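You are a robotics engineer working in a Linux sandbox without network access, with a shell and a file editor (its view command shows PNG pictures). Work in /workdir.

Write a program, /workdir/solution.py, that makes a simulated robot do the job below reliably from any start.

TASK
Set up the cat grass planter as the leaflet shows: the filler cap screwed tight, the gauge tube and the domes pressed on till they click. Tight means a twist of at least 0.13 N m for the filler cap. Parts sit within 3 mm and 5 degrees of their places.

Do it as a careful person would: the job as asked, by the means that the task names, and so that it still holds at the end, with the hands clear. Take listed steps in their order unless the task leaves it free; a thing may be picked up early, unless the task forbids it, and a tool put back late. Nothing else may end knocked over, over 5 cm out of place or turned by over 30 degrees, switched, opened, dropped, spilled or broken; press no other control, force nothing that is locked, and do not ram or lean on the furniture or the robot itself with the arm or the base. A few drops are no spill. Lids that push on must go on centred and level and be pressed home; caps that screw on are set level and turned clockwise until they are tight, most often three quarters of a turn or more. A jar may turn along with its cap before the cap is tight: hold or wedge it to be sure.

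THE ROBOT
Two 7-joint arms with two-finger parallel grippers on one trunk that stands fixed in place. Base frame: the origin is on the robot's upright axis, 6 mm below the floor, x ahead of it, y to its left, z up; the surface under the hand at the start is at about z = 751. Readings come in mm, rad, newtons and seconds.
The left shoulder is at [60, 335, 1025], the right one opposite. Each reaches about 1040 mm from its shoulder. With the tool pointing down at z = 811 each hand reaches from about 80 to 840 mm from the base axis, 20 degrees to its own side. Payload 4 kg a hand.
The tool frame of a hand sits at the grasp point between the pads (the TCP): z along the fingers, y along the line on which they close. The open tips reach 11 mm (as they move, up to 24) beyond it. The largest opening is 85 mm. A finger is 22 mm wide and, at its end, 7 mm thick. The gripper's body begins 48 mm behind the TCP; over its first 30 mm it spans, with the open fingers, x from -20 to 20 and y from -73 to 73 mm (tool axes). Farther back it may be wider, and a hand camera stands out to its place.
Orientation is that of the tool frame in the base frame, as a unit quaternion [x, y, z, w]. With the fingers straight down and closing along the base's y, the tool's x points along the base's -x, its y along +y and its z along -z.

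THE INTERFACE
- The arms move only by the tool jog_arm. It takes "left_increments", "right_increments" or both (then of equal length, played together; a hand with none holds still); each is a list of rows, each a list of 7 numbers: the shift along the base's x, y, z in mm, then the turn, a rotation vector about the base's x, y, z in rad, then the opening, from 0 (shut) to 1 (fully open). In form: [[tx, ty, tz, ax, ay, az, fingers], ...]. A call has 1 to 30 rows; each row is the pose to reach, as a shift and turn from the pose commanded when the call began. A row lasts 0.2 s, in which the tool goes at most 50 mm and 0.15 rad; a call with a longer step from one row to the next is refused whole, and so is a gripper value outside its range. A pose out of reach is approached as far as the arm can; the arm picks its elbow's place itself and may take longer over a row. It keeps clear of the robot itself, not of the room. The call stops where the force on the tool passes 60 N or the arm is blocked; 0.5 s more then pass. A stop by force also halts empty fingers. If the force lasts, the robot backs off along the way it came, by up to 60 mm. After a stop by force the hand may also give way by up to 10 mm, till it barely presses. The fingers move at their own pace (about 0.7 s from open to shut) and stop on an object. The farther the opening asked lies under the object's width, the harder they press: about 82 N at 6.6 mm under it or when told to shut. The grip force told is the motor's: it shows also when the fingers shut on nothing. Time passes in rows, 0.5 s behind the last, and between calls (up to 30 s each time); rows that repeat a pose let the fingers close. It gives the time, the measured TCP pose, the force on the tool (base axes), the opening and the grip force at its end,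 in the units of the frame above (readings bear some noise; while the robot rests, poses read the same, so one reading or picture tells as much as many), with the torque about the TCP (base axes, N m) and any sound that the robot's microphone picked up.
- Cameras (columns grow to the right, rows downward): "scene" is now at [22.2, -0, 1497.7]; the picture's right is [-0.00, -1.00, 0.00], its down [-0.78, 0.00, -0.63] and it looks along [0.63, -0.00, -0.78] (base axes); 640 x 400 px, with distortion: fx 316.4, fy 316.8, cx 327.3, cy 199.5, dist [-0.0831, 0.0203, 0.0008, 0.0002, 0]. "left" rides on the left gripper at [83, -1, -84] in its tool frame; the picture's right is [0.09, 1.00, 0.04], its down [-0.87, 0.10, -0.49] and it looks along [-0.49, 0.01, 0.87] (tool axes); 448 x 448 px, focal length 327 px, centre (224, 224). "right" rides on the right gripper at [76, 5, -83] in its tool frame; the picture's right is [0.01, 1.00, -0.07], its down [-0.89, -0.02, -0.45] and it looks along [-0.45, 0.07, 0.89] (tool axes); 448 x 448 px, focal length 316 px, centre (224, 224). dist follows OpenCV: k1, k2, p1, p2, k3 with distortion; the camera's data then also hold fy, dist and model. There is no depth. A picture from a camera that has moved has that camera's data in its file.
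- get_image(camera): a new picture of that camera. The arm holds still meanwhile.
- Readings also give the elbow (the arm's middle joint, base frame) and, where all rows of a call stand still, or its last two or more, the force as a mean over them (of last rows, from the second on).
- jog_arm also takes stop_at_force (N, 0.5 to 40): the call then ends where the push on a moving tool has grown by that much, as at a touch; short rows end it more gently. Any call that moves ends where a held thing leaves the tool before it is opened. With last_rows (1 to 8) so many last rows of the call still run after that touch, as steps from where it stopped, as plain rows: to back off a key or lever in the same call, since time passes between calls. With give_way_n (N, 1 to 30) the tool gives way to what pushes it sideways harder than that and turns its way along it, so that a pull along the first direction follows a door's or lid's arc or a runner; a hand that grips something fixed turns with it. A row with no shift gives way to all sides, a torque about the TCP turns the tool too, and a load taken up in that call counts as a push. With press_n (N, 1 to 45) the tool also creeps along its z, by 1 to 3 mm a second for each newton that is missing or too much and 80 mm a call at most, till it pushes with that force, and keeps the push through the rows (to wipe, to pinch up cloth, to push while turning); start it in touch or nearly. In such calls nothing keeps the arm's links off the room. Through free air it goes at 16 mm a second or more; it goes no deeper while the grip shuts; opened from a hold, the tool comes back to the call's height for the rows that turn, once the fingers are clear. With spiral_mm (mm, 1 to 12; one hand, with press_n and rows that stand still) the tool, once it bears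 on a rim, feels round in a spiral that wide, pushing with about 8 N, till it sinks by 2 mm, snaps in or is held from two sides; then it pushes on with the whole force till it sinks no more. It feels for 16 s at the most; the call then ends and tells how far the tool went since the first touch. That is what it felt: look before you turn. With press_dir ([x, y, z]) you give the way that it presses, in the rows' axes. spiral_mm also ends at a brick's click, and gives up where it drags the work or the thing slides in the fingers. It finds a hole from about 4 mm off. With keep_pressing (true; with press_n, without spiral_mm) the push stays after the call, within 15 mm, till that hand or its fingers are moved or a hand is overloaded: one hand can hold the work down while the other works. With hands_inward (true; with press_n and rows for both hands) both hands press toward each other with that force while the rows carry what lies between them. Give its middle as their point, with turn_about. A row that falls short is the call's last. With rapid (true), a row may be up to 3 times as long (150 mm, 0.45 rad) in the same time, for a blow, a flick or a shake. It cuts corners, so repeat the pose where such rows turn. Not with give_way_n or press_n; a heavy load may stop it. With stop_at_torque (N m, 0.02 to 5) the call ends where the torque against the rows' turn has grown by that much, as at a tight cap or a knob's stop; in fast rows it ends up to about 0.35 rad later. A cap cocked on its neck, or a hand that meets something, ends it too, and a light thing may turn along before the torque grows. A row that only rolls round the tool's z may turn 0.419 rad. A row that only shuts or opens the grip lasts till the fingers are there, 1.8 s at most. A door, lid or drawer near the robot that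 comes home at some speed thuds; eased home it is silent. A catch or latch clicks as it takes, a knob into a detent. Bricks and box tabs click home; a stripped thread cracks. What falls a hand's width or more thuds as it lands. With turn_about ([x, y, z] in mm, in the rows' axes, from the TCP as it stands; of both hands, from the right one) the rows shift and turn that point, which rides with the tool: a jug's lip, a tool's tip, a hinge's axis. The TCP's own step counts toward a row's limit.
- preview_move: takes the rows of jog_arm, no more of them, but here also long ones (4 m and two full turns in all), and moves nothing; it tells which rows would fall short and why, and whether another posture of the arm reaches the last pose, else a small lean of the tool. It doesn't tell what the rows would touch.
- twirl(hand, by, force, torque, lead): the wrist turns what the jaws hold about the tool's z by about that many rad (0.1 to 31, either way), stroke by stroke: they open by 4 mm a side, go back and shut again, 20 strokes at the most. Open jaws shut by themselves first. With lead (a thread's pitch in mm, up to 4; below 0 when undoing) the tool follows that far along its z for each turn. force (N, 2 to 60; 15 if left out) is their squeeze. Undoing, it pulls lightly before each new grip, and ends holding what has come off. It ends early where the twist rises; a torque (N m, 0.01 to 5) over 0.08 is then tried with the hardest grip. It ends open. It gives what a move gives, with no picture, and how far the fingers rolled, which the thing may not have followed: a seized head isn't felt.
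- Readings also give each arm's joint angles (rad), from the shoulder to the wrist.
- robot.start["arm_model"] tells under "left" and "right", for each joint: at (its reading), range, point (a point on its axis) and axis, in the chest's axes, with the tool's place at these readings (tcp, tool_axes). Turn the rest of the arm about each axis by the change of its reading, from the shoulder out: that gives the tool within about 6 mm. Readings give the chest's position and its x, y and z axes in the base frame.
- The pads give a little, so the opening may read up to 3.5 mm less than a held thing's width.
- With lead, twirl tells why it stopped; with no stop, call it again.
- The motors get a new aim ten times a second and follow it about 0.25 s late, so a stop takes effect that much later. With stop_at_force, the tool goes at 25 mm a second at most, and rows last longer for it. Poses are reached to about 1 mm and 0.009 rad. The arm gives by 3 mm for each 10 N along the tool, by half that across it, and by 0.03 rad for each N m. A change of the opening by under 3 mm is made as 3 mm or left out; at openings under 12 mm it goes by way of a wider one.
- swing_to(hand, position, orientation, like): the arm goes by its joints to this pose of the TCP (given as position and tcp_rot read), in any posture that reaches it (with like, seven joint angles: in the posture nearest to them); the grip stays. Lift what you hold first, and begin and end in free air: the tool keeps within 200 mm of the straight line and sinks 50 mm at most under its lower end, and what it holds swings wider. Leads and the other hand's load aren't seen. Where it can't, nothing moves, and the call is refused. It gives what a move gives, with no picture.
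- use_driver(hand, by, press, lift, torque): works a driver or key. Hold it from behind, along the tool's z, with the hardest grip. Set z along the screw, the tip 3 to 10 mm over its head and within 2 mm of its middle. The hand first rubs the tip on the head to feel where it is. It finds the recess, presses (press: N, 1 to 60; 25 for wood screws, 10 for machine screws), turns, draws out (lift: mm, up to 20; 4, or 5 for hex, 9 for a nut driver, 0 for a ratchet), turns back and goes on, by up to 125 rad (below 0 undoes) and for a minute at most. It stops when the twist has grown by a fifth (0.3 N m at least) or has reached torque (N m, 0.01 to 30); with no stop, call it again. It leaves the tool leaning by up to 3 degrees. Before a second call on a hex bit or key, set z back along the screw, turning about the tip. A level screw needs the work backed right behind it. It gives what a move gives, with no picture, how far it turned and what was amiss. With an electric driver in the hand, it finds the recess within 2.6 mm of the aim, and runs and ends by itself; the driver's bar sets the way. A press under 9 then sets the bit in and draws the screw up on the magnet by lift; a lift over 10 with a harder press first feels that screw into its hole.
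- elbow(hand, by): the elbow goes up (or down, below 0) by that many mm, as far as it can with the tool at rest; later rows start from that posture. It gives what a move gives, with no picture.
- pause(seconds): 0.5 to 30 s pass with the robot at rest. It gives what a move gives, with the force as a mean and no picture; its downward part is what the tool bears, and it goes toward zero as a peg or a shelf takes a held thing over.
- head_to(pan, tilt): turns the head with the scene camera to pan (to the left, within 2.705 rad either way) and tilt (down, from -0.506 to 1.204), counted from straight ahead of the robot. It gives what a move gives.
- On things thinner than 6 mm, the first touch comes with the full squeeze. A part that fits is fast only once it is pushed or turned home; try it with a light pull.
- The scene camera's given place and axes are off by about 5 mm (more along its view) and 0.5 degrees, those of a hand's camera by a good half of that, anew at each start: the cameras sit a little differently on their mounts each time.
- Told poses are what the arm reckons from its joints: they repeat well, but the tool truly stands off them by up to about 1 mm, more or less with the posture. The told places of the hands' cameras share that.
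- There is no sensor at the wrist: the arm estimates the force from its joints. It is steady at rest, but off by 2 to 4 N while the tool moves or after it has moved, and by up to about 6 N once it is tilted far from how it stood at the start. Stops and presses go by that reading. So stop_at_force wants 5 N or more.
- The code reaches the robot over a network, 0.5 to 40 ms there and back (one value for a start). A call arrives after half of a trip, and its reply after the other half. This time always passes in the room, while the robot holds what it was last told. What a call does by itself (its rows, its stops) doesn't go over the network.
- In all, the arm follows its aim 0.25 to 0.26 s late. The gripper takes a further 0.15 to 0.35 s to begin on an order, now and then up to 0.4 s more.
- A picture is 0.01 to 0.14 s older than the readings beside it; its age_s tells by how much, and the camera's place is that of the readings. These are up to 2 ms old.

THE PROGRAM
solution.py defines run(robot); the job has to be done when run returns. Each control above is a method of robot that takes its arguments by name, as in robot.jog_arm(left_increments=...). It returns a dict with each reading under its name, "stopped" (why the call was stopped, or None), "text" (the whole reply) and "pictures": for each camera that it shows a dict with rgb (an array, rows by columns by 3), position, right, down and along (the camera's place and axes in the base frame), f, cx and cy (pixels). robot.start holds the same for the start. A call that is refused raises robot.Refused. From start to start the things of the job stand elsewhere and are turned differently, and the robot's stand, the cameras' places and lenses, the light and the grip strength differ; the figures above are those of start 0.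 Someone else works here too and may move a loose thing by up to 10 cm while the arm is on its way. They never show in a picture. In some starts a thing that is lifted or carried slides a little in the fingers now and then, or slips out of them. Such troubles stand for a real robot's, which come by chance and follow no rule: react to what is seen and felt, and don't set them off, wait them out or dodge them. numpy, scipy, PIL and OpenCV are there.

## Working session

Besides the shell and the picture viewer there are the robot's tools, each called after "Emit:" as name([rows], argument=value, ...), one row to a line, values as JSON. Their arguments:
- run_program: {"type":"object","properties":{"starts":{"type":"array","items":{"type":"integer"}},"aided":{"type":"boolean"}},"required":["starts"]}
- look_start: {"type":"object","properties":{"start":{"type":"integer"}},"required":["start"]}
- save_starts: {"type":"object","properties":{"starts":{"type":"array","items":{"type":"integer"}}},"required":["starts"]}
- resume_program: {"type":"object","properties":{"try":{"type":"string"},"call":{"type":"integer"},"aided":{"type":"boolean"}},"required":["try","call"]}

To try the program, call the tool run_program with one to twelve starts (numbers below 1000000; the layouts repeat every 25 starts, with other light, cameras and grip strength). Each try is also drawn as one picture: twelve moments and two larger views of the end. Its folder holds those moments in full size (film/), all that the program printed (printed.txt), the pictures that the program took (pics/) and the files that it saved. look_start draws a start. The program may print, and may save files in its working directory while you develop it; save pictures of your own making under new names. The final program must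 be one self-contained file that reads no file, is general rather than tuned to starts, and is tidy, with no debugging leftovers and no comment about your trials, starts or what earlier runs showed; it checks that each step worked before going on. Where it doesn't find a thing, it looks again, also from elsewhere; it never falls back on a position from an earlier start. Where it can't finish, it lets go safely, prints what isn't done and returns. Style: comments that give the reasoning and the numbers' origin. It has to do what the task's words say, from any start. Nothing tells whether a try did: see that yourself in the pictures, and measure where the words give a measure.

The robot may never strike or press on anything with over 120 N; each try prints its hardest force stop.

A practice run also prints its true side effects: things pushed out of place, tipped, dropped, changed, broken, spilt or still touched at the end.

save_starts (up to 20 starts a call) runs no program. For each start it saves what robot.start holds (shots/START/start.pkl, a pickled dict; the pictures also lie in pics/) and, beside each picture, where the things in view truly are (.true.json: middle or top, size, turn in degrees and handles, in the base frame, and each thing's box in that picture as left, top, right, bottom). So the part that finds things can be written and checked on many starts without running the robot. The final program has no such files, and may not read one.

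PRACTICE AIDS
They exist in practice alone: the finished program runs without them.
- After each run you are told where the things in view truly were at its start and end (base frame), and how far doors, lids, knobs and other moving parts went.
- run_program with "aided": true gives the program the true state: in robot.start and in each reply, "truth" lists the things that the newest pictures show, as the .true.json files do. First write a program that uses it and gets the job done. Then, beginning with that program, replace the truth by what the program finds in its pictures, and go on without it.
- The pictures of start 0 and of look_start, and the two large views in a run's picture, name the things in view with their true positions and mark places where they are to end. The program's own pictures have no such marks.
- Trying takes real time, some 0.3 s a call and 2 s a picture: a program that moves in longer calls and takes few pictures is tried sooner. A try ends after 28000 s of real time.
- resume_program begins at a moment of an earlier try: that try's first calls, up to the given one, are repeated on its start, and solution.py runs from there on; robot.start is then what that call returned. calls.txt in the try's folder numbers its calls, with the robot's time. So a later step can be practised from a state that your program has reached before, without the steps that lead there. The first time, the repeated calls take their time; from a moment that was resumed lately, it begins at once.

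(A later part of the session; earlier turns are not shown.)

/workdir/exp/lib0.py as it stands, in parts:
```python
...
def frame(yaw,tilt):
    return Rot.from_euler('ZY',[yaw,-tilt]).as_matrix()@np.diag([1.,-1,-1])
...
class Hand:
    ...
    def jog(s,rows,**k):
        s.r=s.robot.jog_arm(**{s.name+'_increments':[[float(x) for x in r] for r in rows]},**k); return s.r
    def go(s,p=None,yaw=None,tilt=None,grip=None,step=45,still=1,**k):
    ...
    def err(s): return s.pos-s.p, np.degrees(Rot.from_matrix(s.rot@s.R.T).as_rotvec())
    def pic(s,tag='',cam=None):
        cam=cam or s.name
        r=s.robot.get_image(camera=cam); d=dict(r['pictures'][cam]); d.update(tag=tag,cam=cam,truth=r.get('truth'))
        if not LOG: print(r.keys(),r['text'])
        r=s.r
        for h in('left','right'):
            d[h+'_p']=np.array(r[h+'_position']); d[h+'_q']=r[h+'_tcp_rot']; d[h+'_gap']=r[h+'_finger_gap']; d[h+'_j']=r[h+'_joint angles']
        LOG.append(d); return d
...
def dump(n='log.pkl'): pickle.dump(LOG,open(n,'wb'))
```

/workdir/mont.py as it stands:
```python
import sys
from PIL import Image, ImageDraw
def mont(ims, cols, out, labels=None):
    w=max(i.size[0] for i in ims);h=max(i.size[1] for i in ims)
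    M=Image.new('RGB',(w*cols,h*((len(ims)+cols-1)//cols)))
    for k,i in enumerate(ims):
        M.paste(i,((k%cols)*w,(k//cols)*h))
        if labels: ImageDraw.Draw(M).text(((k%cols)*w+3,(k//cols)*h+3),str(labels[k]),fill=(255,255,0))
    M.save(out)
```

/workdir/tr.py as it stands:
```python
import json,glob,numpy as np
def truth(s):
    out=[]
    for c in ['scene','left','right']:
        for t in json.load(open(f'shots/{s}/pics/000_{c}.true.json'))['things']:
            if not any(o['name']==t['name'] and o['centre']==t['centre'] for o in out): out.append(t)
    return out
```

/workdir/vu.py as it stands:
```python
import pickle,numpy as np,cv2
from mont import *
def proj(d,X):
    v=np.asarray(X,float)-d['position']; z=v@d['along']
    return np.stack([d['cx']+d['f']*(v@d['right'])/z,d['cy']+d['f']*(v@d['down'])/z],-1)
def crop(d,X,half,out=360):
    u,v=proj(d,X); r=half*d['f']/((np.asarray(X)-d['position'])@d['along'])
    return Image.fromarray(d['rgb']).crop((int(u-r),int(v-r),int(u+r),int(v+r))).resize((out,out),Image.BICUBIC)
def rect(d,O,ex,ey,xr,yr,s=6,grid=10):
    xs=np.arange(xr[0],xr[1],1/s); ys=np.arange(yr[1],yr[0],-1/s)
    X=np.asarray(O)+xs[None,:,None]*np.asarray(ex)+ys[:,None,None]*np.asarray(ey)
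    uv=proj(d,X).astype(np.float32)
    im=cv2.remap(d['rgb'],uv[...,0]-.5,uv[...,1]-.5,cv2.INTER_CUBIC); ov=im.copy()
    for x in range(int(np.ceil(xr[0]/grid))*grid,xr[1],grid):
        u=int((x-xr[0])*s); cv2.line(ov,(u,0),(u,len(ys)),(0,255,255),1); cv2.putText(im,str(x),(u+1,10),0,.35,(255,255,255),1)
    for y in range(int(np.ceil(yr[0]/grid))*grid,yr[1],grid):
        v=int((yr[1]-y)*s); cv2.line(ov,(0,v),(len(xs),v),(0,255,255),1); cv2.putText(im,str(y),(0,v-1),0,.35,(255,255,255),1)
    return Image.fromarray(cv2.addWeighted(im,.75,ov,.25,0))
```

View /workdir/pics/a.png

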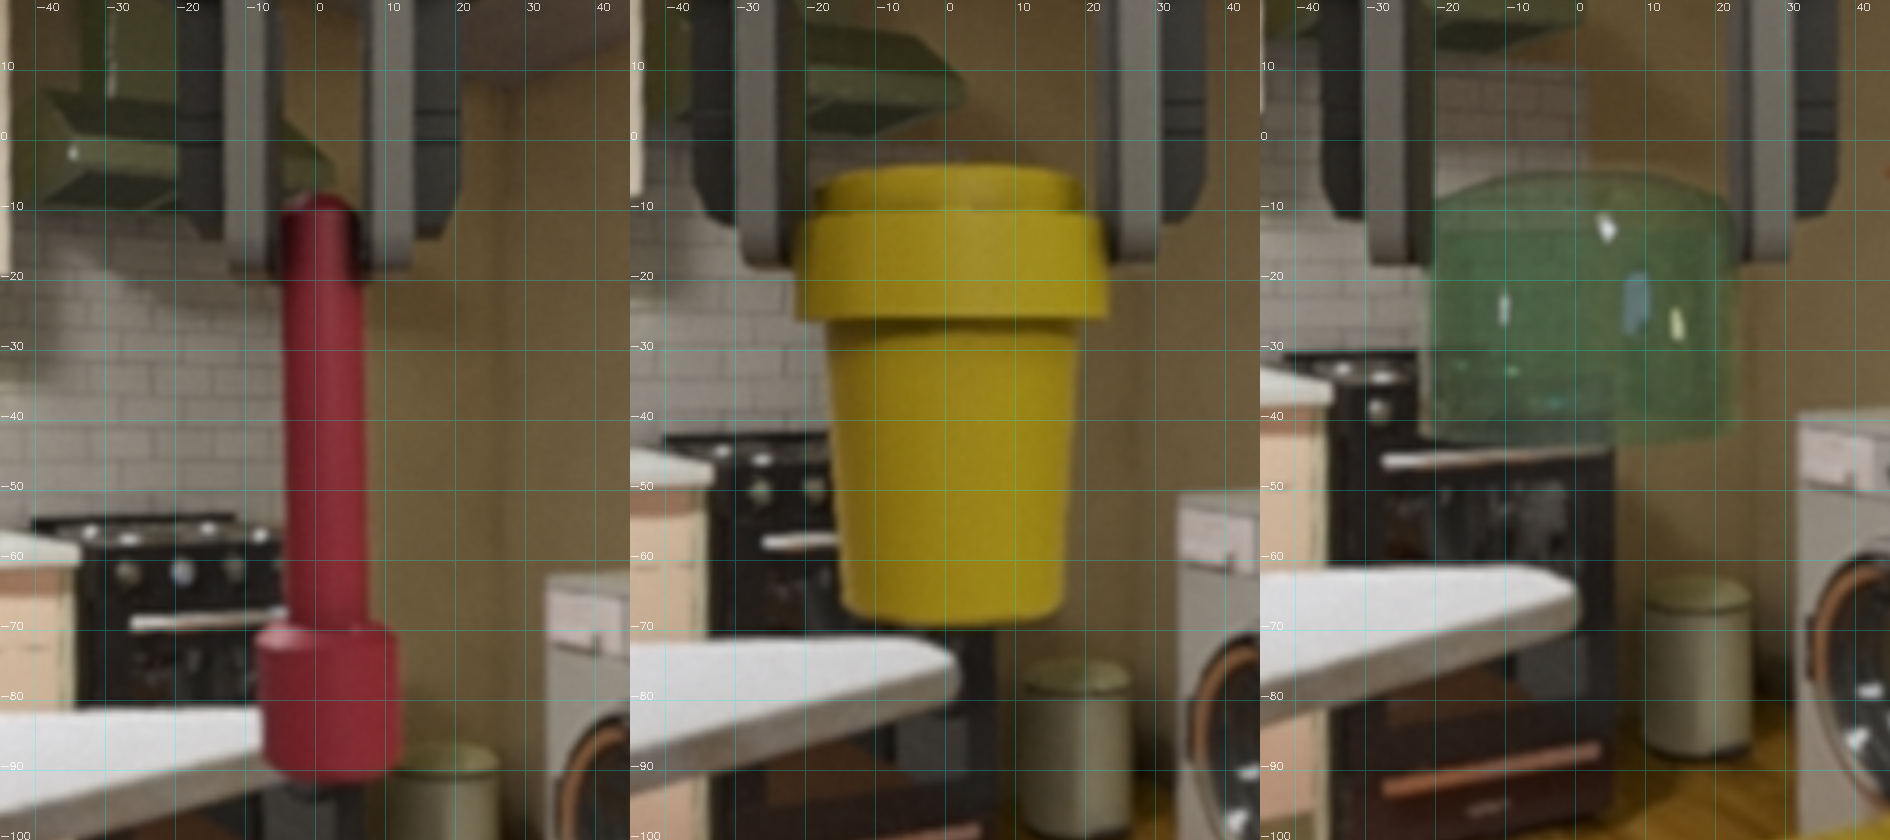

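View /workdir/pics/b.png

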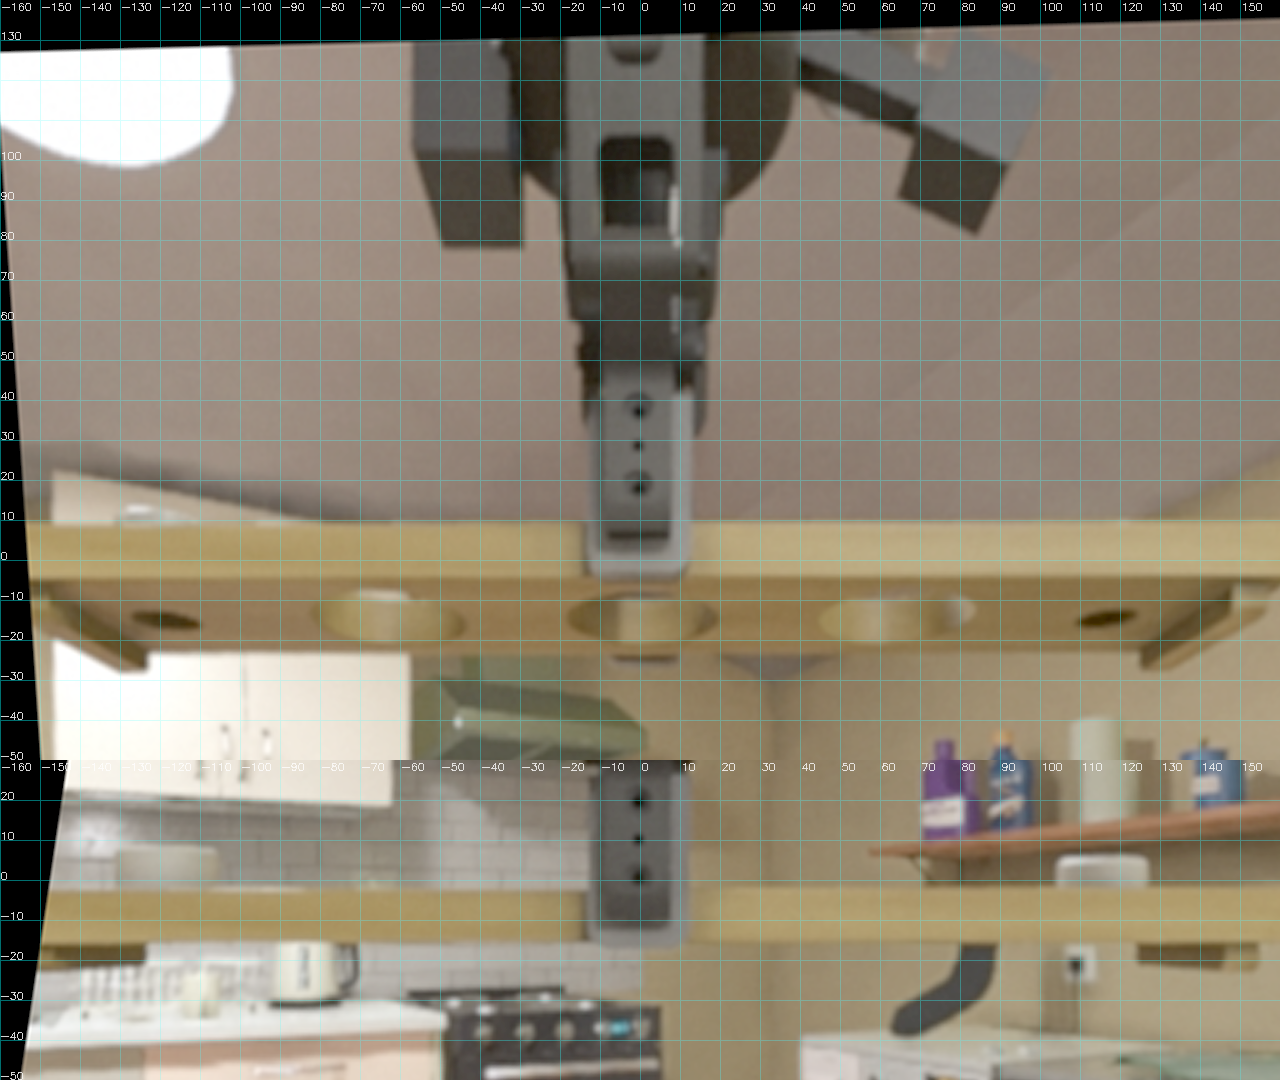

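```bash
mkdir -p /workdir/src; cd /workdir
cat > src/a_head.py <<'E'
import cv2
import numpy as np
from scipy import ndimage
from scipy.spatial.transform import Rotation

rad = np.radians
UP = np.array([0.0, 0.0, 1.0])


class Trouble(Exception):
    """A step went wrong in a way that a fresh look and a new attempt may mend."""


def unit(v):
    return np.asarray(v, float) / np.linalg.norm(v, axis=-1, keepdims=True)


def turn(rotvec):
    return Rotation.from_rotvec(rotvec).as_matrix()


def wrap(angle):
    return (angle + np.pi) % (2 * np.pi) - np.pi


def heading(v):
    return np.arctan2(v[1], v[0])


def level(angle):
    return np.array([np.cos(angle), np.sin(angle), 0.0])


class Pose:
    """A rigid placement: p is the origin, the columns of R are the axes."""

    def __init__(self, p, R=np.eye(3)):
        self.p, self.R = np.array(p, float), np.array(R, float)

    @staticmethod
    def along(p, axis):
        """The pose at p whose z points along the axis."""
        z = unit(axis)
        x = unit(np.cross([0, 1, 0] if abs(z[1]) < 0.9 else [1, 0, 0], z))
        return Pose(p, np.column_stack([x, np.cross(z, x), z]))

    def __call__(self, points):
        return np.asarray(points, float) @ self.R.T + self.p

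    def __mul__(self, other):
        return Pose(self(other.p), self.R @ other.R)

    def local(self, points):
        return (np.asarray(points, float) - self.p) @ self.R

    def inverse(self):
        return Pose(-self.p @ self.R, self.R.T)

    def moved(self, shift, rotvec=(0, 0, 0), about=None):
        """Turned about a point (its origin by default), then shifted; all in the outer axes."""
        about = self.p if about is None else about
        Q = turn(rotvec)
        return Pose(about + Q @ (self.p - about) + shift, Q @ self.R)

    @property
    def axis(self):
        return self.R[:, 2]

    @property
    def lean(self):
        return np.arccos(np.clip(self.R[2, 2], -1, 1))
E
cat > src/b_shape.py <<'E'


# ---------------------------------------------------------------- shapes

def circle(r, z, x=0.0, y=0.0):
    """Points and tangents of a level circle, about one for each 2 mm."""
    a = np.linspace(0, 2 * np.pi, max(16, int(np.pi * r)), endpoint=False)
    c, s = np.cos(a), np.sin(a)
    return np.column_stack([x + r * c, y + r * s, z + 0 * a, -s, c, 0 * a])


def line(a, b, step=2.5):
    """Points and tangents of a straight edge, short of its corners."""
    a, b = np.array(a, float), np.array(b, float)
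    n = max(1, int(np.linalg.norm(b - a) / step))
    t = (np.arange(n)[:, None] + 0.5) / n
    return np.hstack([a + t * (b - a), np.tile(unit(b - a), (n, 1))])


def rectangle(hx, hy, z):
    """A level rectangle; its long sides are sampled more thinly so that the ends count too."""
    return np.vstack([line((-hx + 3, s * hy, z), (hx - 3, s * hy, z), 5) for s in (-1, 1)] +
                     [line((s * hx, -hy + 3, z), (s * hx, hy - 3, z), 2) for s in (-1, 1)])


def box(low, high):
    """Signed distance, roughly, to a box (negative inside)."""
    middle, half = np.add(low, high) / 2, np.subtract(high, low) / 2

    def distance(P):
        d = np.abs(P - middle) - half
        return np.linalg.norm(np.maximum(d, 0), axis=-1) + np.minimum(d.max(-1), 0)
    return distance


def lathe(profile, x=0.0, y=0.0):
    """Signed distance, roughly, to an upright solid of revolution given as (r, z) from its foot up."""
    r, z = np.array(profile, float).T

    def distance(P):
        out = np.hypot(P[..., 0] - x, P[..., 1] - y) - np.interp(P[..., 2], z, r)
        over = np.maximum(z[0] - P[..., 2], P[..., 2] - z[-1])
        return np.hypot(np.maximum(out, 0), np.maximum(over, 0)) + np.minimum(np.maximum(out, over), 0)
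    return distance


def hollow(solid, *cuts):
    return lambda P: np.max([solid(P)] + [-cut(P) for cut in cuts], axis=0)


def union(*solids):
    return lambda P: np.min([solid(P) for solid in solids], axis=0)


class Shape:
    """What a thing looks like: its sharp edges, the flanks that give a round thing's outline,
    and its bulk, which hides some of them. shade tells how much an edge in brightness counts
    beside one in colour: little for coloured things, whose shadows would mislead."""

    def __init__(self, bulk, edges, flanks=(), shade=1.0):
        self.bulk, self.edges, self.flanks, self.shade = bulk, np.vstack(edges), flanks, shade

    def seen_from(self, eye):
        """Points and tangents of the edges that show from the eye, all in the shape's frame."""
        edges = [self.edges]
        for (r0, z0), (r1, z1) in self.flanks:
            # The eye's rays graze a cone where its radius, continued to the eye's height,
            # is the eye's distance from the axis times the cosine of the angle between them.
            cosine = (r0 + (r1 - r0) * (eye[2] - z0) / (z1 - z0)) / max(np.hypot(*eye[:2]), 1e-6)
            if abs(cosine) < 0.95:
                for side in (-1, 1):
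                    out = level(heading(eye) + side * np.arccos(cosine))
                    edges.append(line(out * r0 + UP * z0, out * r1 + UP * z1))
        edges = np.vstack(edges)
        return edges[~hidden(self.bulk, edges[:, :3], eye)]


def hidden(bulk, points, eye, margin=-0.25):
    """Which points the bulk hides from the eye."""
    steps = np.concatenate([np.arange(1, 12, 1.0), np.arange(12, 100, 2.0)])
    rays = points[:, None] + steps[:, None] * unit(eye - points)[:, None]
    return (bulk(rays) < margin).any(1)
E
cat > src/d_view.py <<'E'


# ---------------------------------------------------------------- pictures

class View:
    """A picture with its camera's pose; for a hand camera also the tool's pose and the gap."""

    def __init__(self, picture, mount=None, tool=None, gap=None):
        axes = np.column_stack([picture[k] for k in ("right", "down", "along")])
        self.told = Pose(picture["position"], Rotation.from_matrix(axes).as_matrix())
        self.camera = self.told * mount if mount else self.told
        self.tool, self.gap = tool, gap
        self.focal = np.array([picture["f"], picture.get("fy", picture["f"])])
        self.centre = np.array([picture["cx"], picture["cy"]]) - 0.5
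        self.dist = np.array(picture.get("dist", np.zeros(5)), float)
        self.raw = cv2.GaussianBlur(np.asarray(picture["rgb"], np.float32), (0, 0), 0.8)
        self.size = np.array(self.raw.shape[1::-1])
        self.balance(np.median(self.raw) * np.ones(3))

    def balance(self, grey):
        """Scales the channels so that this colour becomes 100, 100, 100, and splits the picture
        into brightness, red against green and blue against yellow."""
        self.rgb = self.raw * (100 / np.maximum(grey, 1)).astype(np.float32)
        r, g, b = cv2.split(self.rgb)
        self.planes = cv2.merge([(r + g + b) / 3, r - g, b - (r + g) / 2])

    def project(self, points, camera=None):
        v = (camera or self.camera).local(points)
        xy = v[..., :2] / np.maximum(v[..., 2:], 1.0)
        if self.dist.any():
            r2 = np.minimum((xy ** 2).sum(-1, keepdims=True), 3.0)
            xy = xy * (1 + self.dist[0] * r2 + self.dist[1] * r2 ** 2)
        return xy * self.focal + self.centre

    def on_plane(self, pixels, z):
        """Where the pixels' rays meet the level plane at height z."""
        xy = seen = (np.asarray(pixels, float) - self.centre) / self.focal
        for _ in range(5):
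            r2 = (xy ** 2).sum(-1, keepdims=True)
            xy = seen / (1 + self.dist[0] * r2 + self.dist[1] * r2 ** 2)
        ray = np.concatenate([xy, np.ones_like(xy[..., :1])], -1) @ self.camera.R.T
        return self.camera.p + ray * (z - self.camera.p[2]) / np.minimum(ray[..., 2:], -0.05)

    def shows(self, points, border=3):
        """Which points lie in the picture and not behind the hand's own fingers."""
        uv = self.project(points)
        inside = ((uv > border) & (uv < self.size - 1 - border)).all(-1)
        if self.tool is not None:
            inside &= ~self.sample(self.finger_mask(), uv[None]).astype(bool)[0]
        return inside

    def finger_mask(self):
        if not hasattr(self, "_fingers"):
            mask = np.zeros(self.raw.shape[:2], np.uint8)
            for corners in finger_blocks(self.gap):
                uv = self.project(self.tool(corners))
                cv2.fillConvexPoly(mask, cv2.convexHull(np.round(uv).astype(np.int32)), 1)
            self._fingers = cv2.dilate(mask, np.ones((9, 9), np.uint8))
        return self._fingers

    @staticmethod
    def sample(image, uv):
        uv = np.asarray(uv, np.float32)
        return cv2.remap(image, uv[..., 0], uv[..., 1], cv2.INTER_LINEAR, borderMode=cv2.BORDER_REPLICATE)

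    def outline(self, shape, pose):
        """The shape's visible edge points: in its own frame, as pixels, and their normals there."""
        edges = shape.seen_from(pose.local(self.camera.p))
        points = pose(edges[:, :3])
        uv = self.project(points)
        tangent = self.project(points + 0.1 * edges[:, 3:] @ pose.R.T) - uv
        normal = unit(tangent[:, ::-1] * [-1, 1] + 1e-9)
        keep = self.shows(points) if len(points) else np.zeros(0, bool)
        return edges[keep, :3], uv[keep], normal[keep]

    def match(self, shape, pose, reach):
        """Looks across each edge, up to reach pixels, for the picture's own edge."""
        points, uv, normal = self.outline(shape, pose)
        if not len(points):
            return points, uv, normal, np.zeros(0)
        offsets = np.arange(-reach - 1.5, reach + 1.6, 0.5)
        across = uv[:, None] + offsets[:, None] * normal[:, None]
        along = 1.5 * normal[:, None, ::-1] * [-1, 1]
        strip = sum(self.sample(self.planes, across + k * along) for k in (-1, 0, 1)) / 3
        step = np.linalg.norm((strip[:, 4:] - strip[:, :-4]) * [shape.shade, 1, 1], axis=-1)
        offsets = offsets[3:-3]
        before, here, after = step[:, :-2], step[:, 1:-1], step[:, 2:]
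        peak = (here >= before) & (here > after)
        merit = peak * here / (here + 20) * np.exp(-(offsets / reach) ** 2)
        i, k = np.arange(len(points)), merit.argmax(1)
        a, b, c = before[i, k], here[i, k], after[i, k]
        found = offsets[k] + 0.25 * (a - c) / np.minimum(a - 2 * b + c, -1e-6)
        weight = peak[i, k] * b ** 2 / (b ** 2 + 6 ** 2)
        return points, uv + np.where(weight > 0, found, 0)[:, None] * normal, normal, weight


def fit(model, spread, reaches=(6, 4, 2.5, 2)):
    """Lays shapes on their edges in the pictures. model(x) lists (view, camera, shape, pose);
    x starts at zero and is expected within spread. Returns x and, for each entry of the model,
    the share of its visible edge that was found within a pixel."""
    spread = np.array(spread, float)
    x = np.zeros(len(spread))
    for reach in reaches:
        matches = []
        for view, camera, shape, pose in model(x):
            view.camera = camera
            matches.append(view.match(shape, pose, reach))
        strength = np.concatenate([m[3] for m in matches])

        def misses(at):
            return [((view.project(pose(points), camera) - uv) * normal).sum(1)
                    for (view, camera, _, pose), (points, uv, normal, _) in zip(model(at), matches)]

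        miss = np.concatenate(misses(x))
        slope = np.column_stack([(np.concatenate(misses(x + 1e-3 * d)) - miss) * 1e3 for d in np.diag(spread)])
        step = np.zeros(len(x))
        for _ in range(5):
            # Neighbouring points err alike, so each counts as if it were good to two pixels only.
            weight = strength / (1 + ((miss + slope @ step) / (0.25 * reach)) ** 2) / 4
            normal_matrix = slope.T @ (slope * weight[:, None]) + np.eye(len(x))
            step = -np.linalg.solve(normal_matrix, slope.T @ (weight * miss) + x / spread)
        x = x + step * spread
    return x, [float((m[3] * (np.abs(e) < 1)).sum() / max(len(e), 20)) for m, e in zip(matches, misses(x))]
E
cat > src/c_parts.py <<'E'
def tip_reach(gap):
    """How far the finger tips stand beyond the TCP: they swing on 57 mm links, 11 mm when open."""
    return np.sqrt(57.15 ** 2 - (gap / 2 - 5) ** 2) - 32.1


def finger_blocks(gap):
    """Corners, in the tool frame, of convex blocks that together cover both fingers."""
    g, tip = gap / 2, tip_reach(gap)
    # Each block is a side view as (y, z) corners and a half width in x.
    blocks = [([(g, tip), (g + 7.5, tip), (g + 14.5, tip - 7), (g + 14.5, tip - 40), (g, tip - 38)], 11),
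              ([(g + 3, tip - 36), (g + 17, tip - 30), (g + 31, tip - 52), (g + 26, tip - 62), (g + 3, tip - 50)], 14),
              ([(g + 2, tip - 42), (g + 14, tip - 42), (20, -80), (5, -80)], 19.5),
              ([(g + 14, tip - 56), (g + 31, tip - 52), (73, -75), (45, -85)], 14)]
    return [np.array([(x, side * y, z) for y, z in outline for x in (-half, half)])
            for side in (-1, 1) for outline, half in blocks]
E
cat > dev.py <<'E'
import glob,pickle
exec(''.join(open(f).read() for f in sorted(glob.glob('/workdir/src/*.py'))))
from mont import *
np.set_printoptions(suppress=True,precision=2,linewidth=200)
def mkview(d,mount=None):
    h=d['cam']
    if h=='scene': return View(d)
    return View(d,mount,Pose(d[h+'_p'],Rotation.from_quat(d[h+'_q']).as_matrix()),d[h+'_gap'])
def draw(v,items,s=2,half=None,out=None,mask=False):
    im=cv2.resize(v.raw.clip(0,255).astype(np.uint8),None,fx=s,fy=s,interpolation=cv2.INTER_CUBIC)
    if mask:
        cs,_=cv2.findContours(cv2.resize(v.finger_mask(),None,fx=s,fy=s),cv2.RETR_LIST,cv2.CHAIN_APPROX_NONE); cv2.drawContours(im,cs,-1,(255,0,255),1)
    c=None
    for sh,po in items:
        _,uv,_=v.outline(sh,po)
        for u in uv: cv2.circle(im,tuple(np.round(((u+.5)*s-.5)*16).astype(int)),12,(0,255,255),-1,cv2.LINE_AA,4)
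        if c is None and len(uv): c=(uv.min(0)+uv.max(0))/2*s
    im=Image.fromarray(im)
    if half and c is not None: im=im.crop((int(c[0]-half*s),int(c[1]-half*s),int(c[0]+half*s),int(c[1]+half*s)))
    if out: im=im.resize((out,out),Image.LANCZOS)
    return im
E
cat > t1.py <<'E'
from dev import *
from vu import rect
L=pickle.load(open('runs/006_start0/log.pkl','rb'))
a=rad(-92); ex=level(a); ey=level(a+np.pi/2)
ims=[rect(L[5],[660,32,821],ex,ey,(-165,165),(-55,55),s=5),rect(L[9],[660,32,821-22],ex,ey,(-165,165),(-30,30),s=5)]
d=[d for d in L if d['tag']=='deckM'][0]; a=rad(-88); ex=level(a); ey=level(a+np.pi/2)
ims.append(rect(d,[534,10,777],ex,ey,(-165,165),(-35,35),s=5))
M=Image.new('RGB',(1650,1200));y=0
for i in ims: M.paste(i,(0,y)); y+=i.size[1]
M.save('pics/a.png')
E
python3 t1.py
```

```text
(no output)
```

View /workdir/pics/a.png

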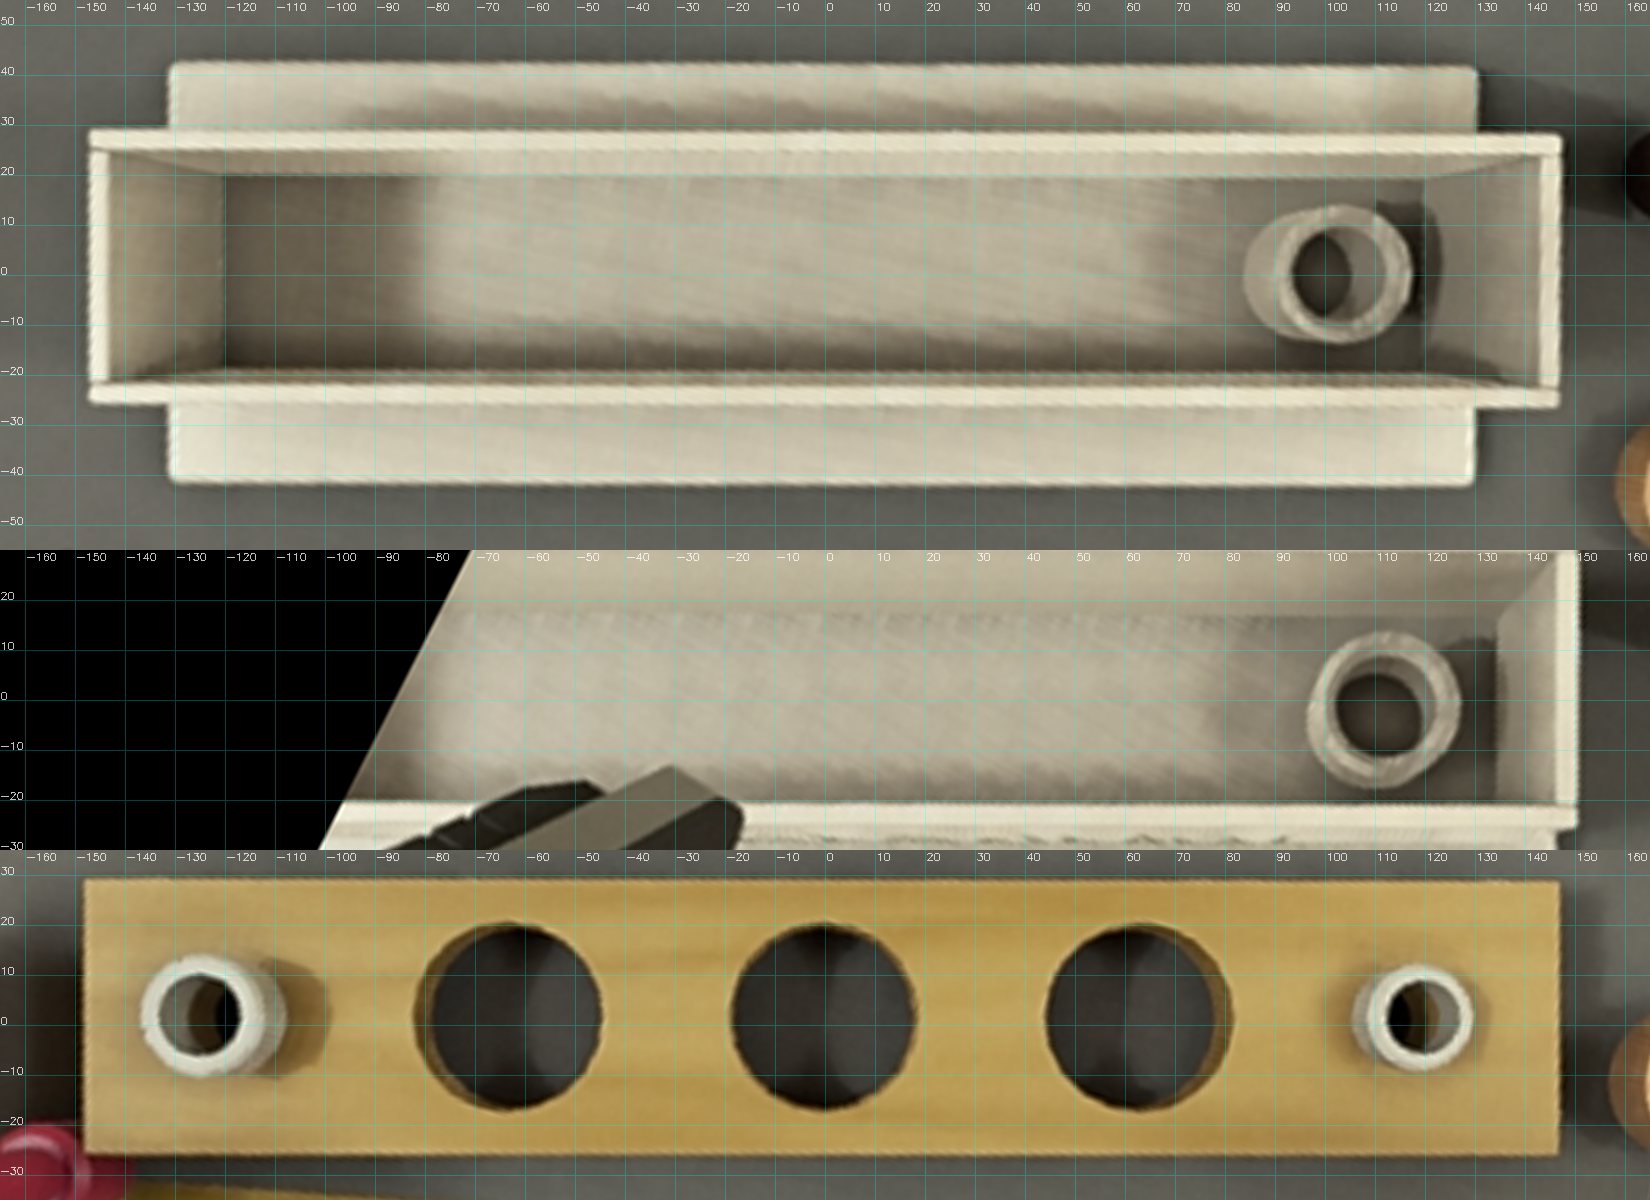

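```bash
cd /workdir; cat > t2.py <<'E'
from dev import *
L=pickle.load(open('runs/006_start0/log.pkl','rb'))
tb=union(box((-155,-50,0),(155,50,4)),hollow(box((-145,-27,0),(145,27,62)),box((-141,-23,4),(141,23,70))))
db=union(hollow(box((-145,-27,6),(145,27,18)),*[lathe([(18.5,0),(18.5,30)],x) for x in(-62,0,62)]),lathe([(11,18),(11,27)],-118),lathe([(10,18),(10,26)],113))
def rectS(b,hx,hy,z): return (Shape(b,[rectangle(hx,hy,z)]),'r',np.array([hx,hy,z],float))
def circS(b,x,r,z): return (Shape(b,[circle(r,z,x)]),'c',np.array([x,r,z],float))
G={'rim_o':(0,rectS(tb,145,27,62)),'rim_i':(0,rectS(tb,141,23,62)),'flange':(0,rectS(tb,155,50,4)),'sock_o':(0,circS(tb,113,15,30)),'sock_i':(0,circS(tb,113,11,30)),
 'deck':(1,rectS(db,145,27,18)),'h0':(1,circS(db,-62,18.5,18)),'h1':(1,circS(db,0,18.5,18)),'h2':(1,circS(db,62,18.5,18)),'fn_o':(1,circS(db,-118,12,30)),'fn_i':(1,circS(db,-118,8,30)),'gn_o':(1,circS(db,113,10.5,28)),'gn_i':(1,circS(db,113,7.5,28))}
import sys
for hand in ['left','right']:
    V=[(d['tag'],mkview(d)) for d in L if d['cam']==hand and d['tag'][:2] in('tr','de')]
    base=[Pose([660,32,759],turn(UP*rad(-92))),Pose([534,10,759],turn(UP*rad(-88)))]
    def model(x):
        m=Pose(x[:3],turn(x[3:6])); P=[base[k].moved(x[6+4*k:9+4*k],UP*x[9+4*k]) for k in(0,1)]
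        out=[];Q=[]
        for j,(n,(k,(sh,t,g))) in enumerate(G.items()):
            e=x[14+3*j:17+3*j]
            if t=='r': S=Pose([0,0,e[2]],np.diag([1+e[0]/g[0],1+e[1]/g[1],1]))
            else: s=1+e[1]/g[1]; S=Pose([g[0]*(1-s)+e[0],0,e[2]],np.diag([s,s,1]))
            Q.append((k,sh,P[k]*S))
        for tag,v in V:
            c=v.told*m
            out+=[(v,c,sh,po) for k,sh,po in Q if k==0 or tag[:2]=='de' or tag=='trM']
        return out
    sp=[3]*3+[.006]*3+[3,3,3,.02]*2+[1.5]*(3*len(G)); sp[16]=.01; sp[14+15+2]=.01; sp[14+9+2]=sp[14+12+2]=8
    x,q=fit(model,sp,(8,5,4,3,2.5,2,2))
    print(hand,len(V),'mount',x[:3],np.degrees(x[3:6]),'poses',x[6:14],np.mean(q))
    for j,(n,(k,(sh,t,g))) in enumerate(G.items()): print('  ',n,g+x[14+3*j:17+3*j])
    if hand=='left':
        M=model(x)
        mont([draw(v,[(sh,po) for w,c,sh,po in M if w is v],mask=True) for t,v in [V[i] for i in (6,8,9,14)]],2,'pics/a.png')
E
time python3 t2.py
```

```text
left 21 mount [-1.17 -0.04  2.71] [-0.12  0.42 -0.04] poses [-0.33 -0.51  0.29 -0.   -0.21 -0.6   1.3  -0.  ] 0.7254618228640695
   rim_o [145.07  26.85  62.  ]
   rim_i [141.27  23.18  61.92]
   flange [155.08  49.85   6.13]
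   sock_o [114.08  15.05  30.46]
   sock_i [114.03  10.38  28.67]
   deck [145.24  27.08  18.  ]
   h0 [-62.    18.37  18.27]
   h1 [ 0.04 18.39 18.41]
   h2 [61.99 18.39 18.47]
   fn_o [-117.19   11.33   28.49]
   fn_i [-117.09    7.47   29.37]
   gn_o [113.91   9.91  26.05]
   gn_i [113.99   6.68  26.79]
right 8 mount [-1.84  2.24  5.12] [-0.18  0.08  0.02] poses [-0.22  0.47 -0.74  0.    0.42 -0.28  0.61  0.  ] 0.8336930416323745
   rim_o [145.04  26.81  62.  ]
   rim_i [140.87  23.07  61.74]
   flange [155.09  49.91   5.85]
   sock_o [113.99  15.3   29.69]
   sock_i [113.3   12.68  38.58]
   deck [145.2  27.2  18. ]
   h0 [-61.94  18.01  18.52]
   h1 [-0.08 17.97 18.44]
   h2 [61.82 17.9  18.24]
   fn_o [-116.82   11.35   28.96]
   fn_i [-116.85    7.13   29.67]
   gn_o [114.41   8.22  28.77]
   gn_i [113.29   6.21  27.23]
real	0m6.341s
user	0m7.718s
sys	0m0.290s
```

View /workdir/pics/a.png

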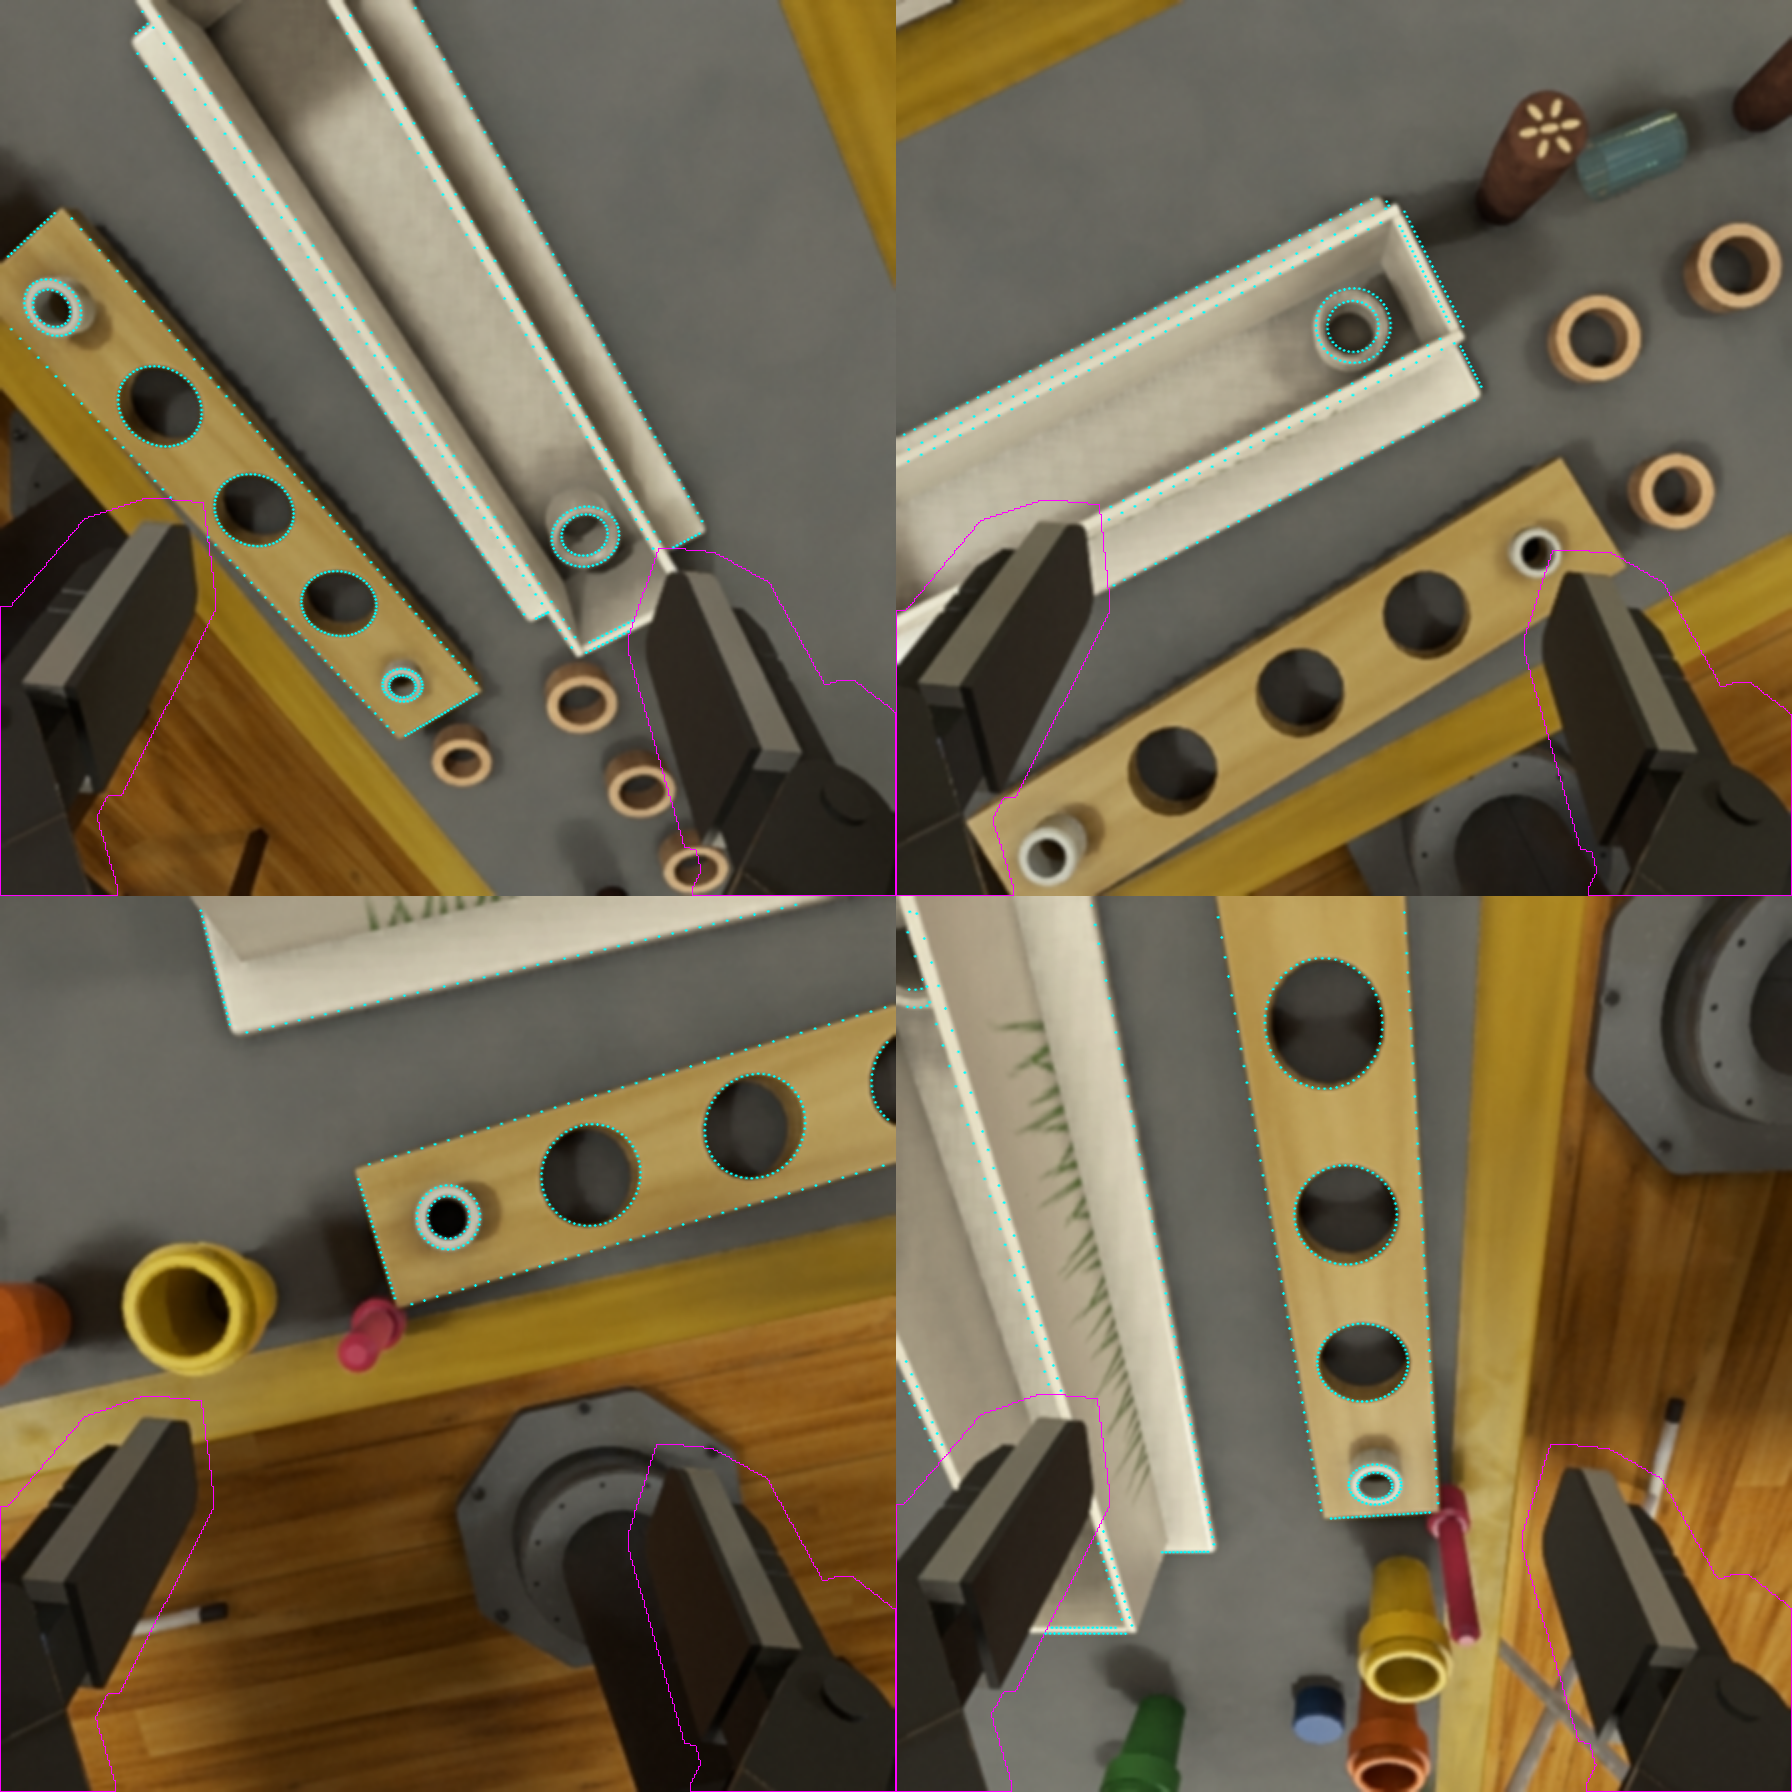

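```bash
cd /workdir
cat > exp/e3.py <<'E'
def tip(gap): return np.sqrt(57.15 ** 2 - (gap / 2 - 5) ** 2) - 32.1
def extra(r): return [l for l in r['text'].split('\n') if not l.startswith(('left','right','chest','head','clock'))]
def rep(H,tag): print(tag,'pos',H.pos,'err',H.err()[0],'F',H.force,'T',np.array(H.r[H.name+'_torque']),'gap',H.gap,H.r[H.name+'_gripper_force'],H.r['stopped'],extra(H.r))
def tru(H,name):
    r=H.robot.get_image(camera=H.name)
    print('   truth',[(t['centre'],t['yaw'],t['tilt']) for t in r.get('truth',[]) if name in t['name']])
def tcp(G,yaw,tilt,w): return np.array(G,float)-frame(rad(yaw),rad(tilt))[:,2]*(tip(w)-6)
def fine(H,p):
    H.go(p,still=2)
    for k in range(2):
        e=H.pos-p
        if np.abs(e).max()<0.25: break
        H.go(H.p-e,still=1)
def pick(H,G,w,yaw,tilt,under=2.5,op=16):
    p=tcp(G,yaw,tilt,w)
    H.go([*H.p[:2],max(H.p[2],930)]); H.go([p[0],p[1],930],rad(yaw),rad(tilt),grip=min(1,(w+op)/85))
    H.go(p+[0,0,12],step=25); fine(H,p)
    H.go(grip=(w-under)/85,still=3); rep(H,'grip')
    H.go([p[0],p[1],960],step=30); H.pic('held')
def down(H,dz,f=8,tag='down',**k):
    n=int(np.ceil(dz/4)); H.jog([[0,0,-dz*(i+1)/n,0,0,0,H.grip] for i in range(n)],stop_at_force=f,**k); rep(H,tag)
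    if H.r['stopped']: H.p=H.pos
    else: H.p=H.p-[0,0,dz]
def over(H,G,w,yaw,tilt,dz):
    p=tcp(G,yaw,tilt,w); H.go([p[0],p[1],960],rad(yaw),rad(tilt)); fine(H,p+[0,0,dz]); H.pic('over'); print('want',p); return p
def leave(H,w,op=12):
    H.go(grip=(w+op)/85,still=3); rep(H,'open'); H.go(H.p+[0,0,70],step=20)
a=rad(-92); ex=np.array([np.cos(a),np.sin(a),0])
def T(x,z): return np.array([659.7,31.8,759.2])+x*ex+[0,0,z]
def run(robot):
    L,R=Hand(robot,'left'),Hand(robot,'right')
    R.go([450,-400,1050],rad(20),rad(10)); L.go([450,300,1050],rad(-20),rad(10))
    pick(L,[497,163,759+70],12,-40,20,under=4)
    over(L,T(114,76),12,-35,20,30); down(L,34); leave(L,12); tru(L,'float')
    pick(L,[534,9.5,759+15],54,-88,0,under=6,op=24)
    over(L,T(0,56+15),54,-92,0,30); down(L,34); leave(L,54,20); tru(L,'deck')
    pick(L,[575,328,759+10],31,30,0,under=4)
    over(L,T(-117,74+10),31,0,0,18); down(L,20); tru(L,'cap')
    L.r=robot.twirl(hand='left',by=9,force=20,torque=0.2,lead=3); rep(L,'twirl'); tru(L,'cap')
    dump()
E
cat exp/lib0.py exp/e3.py > solution.py
```

```text
(no output)
```

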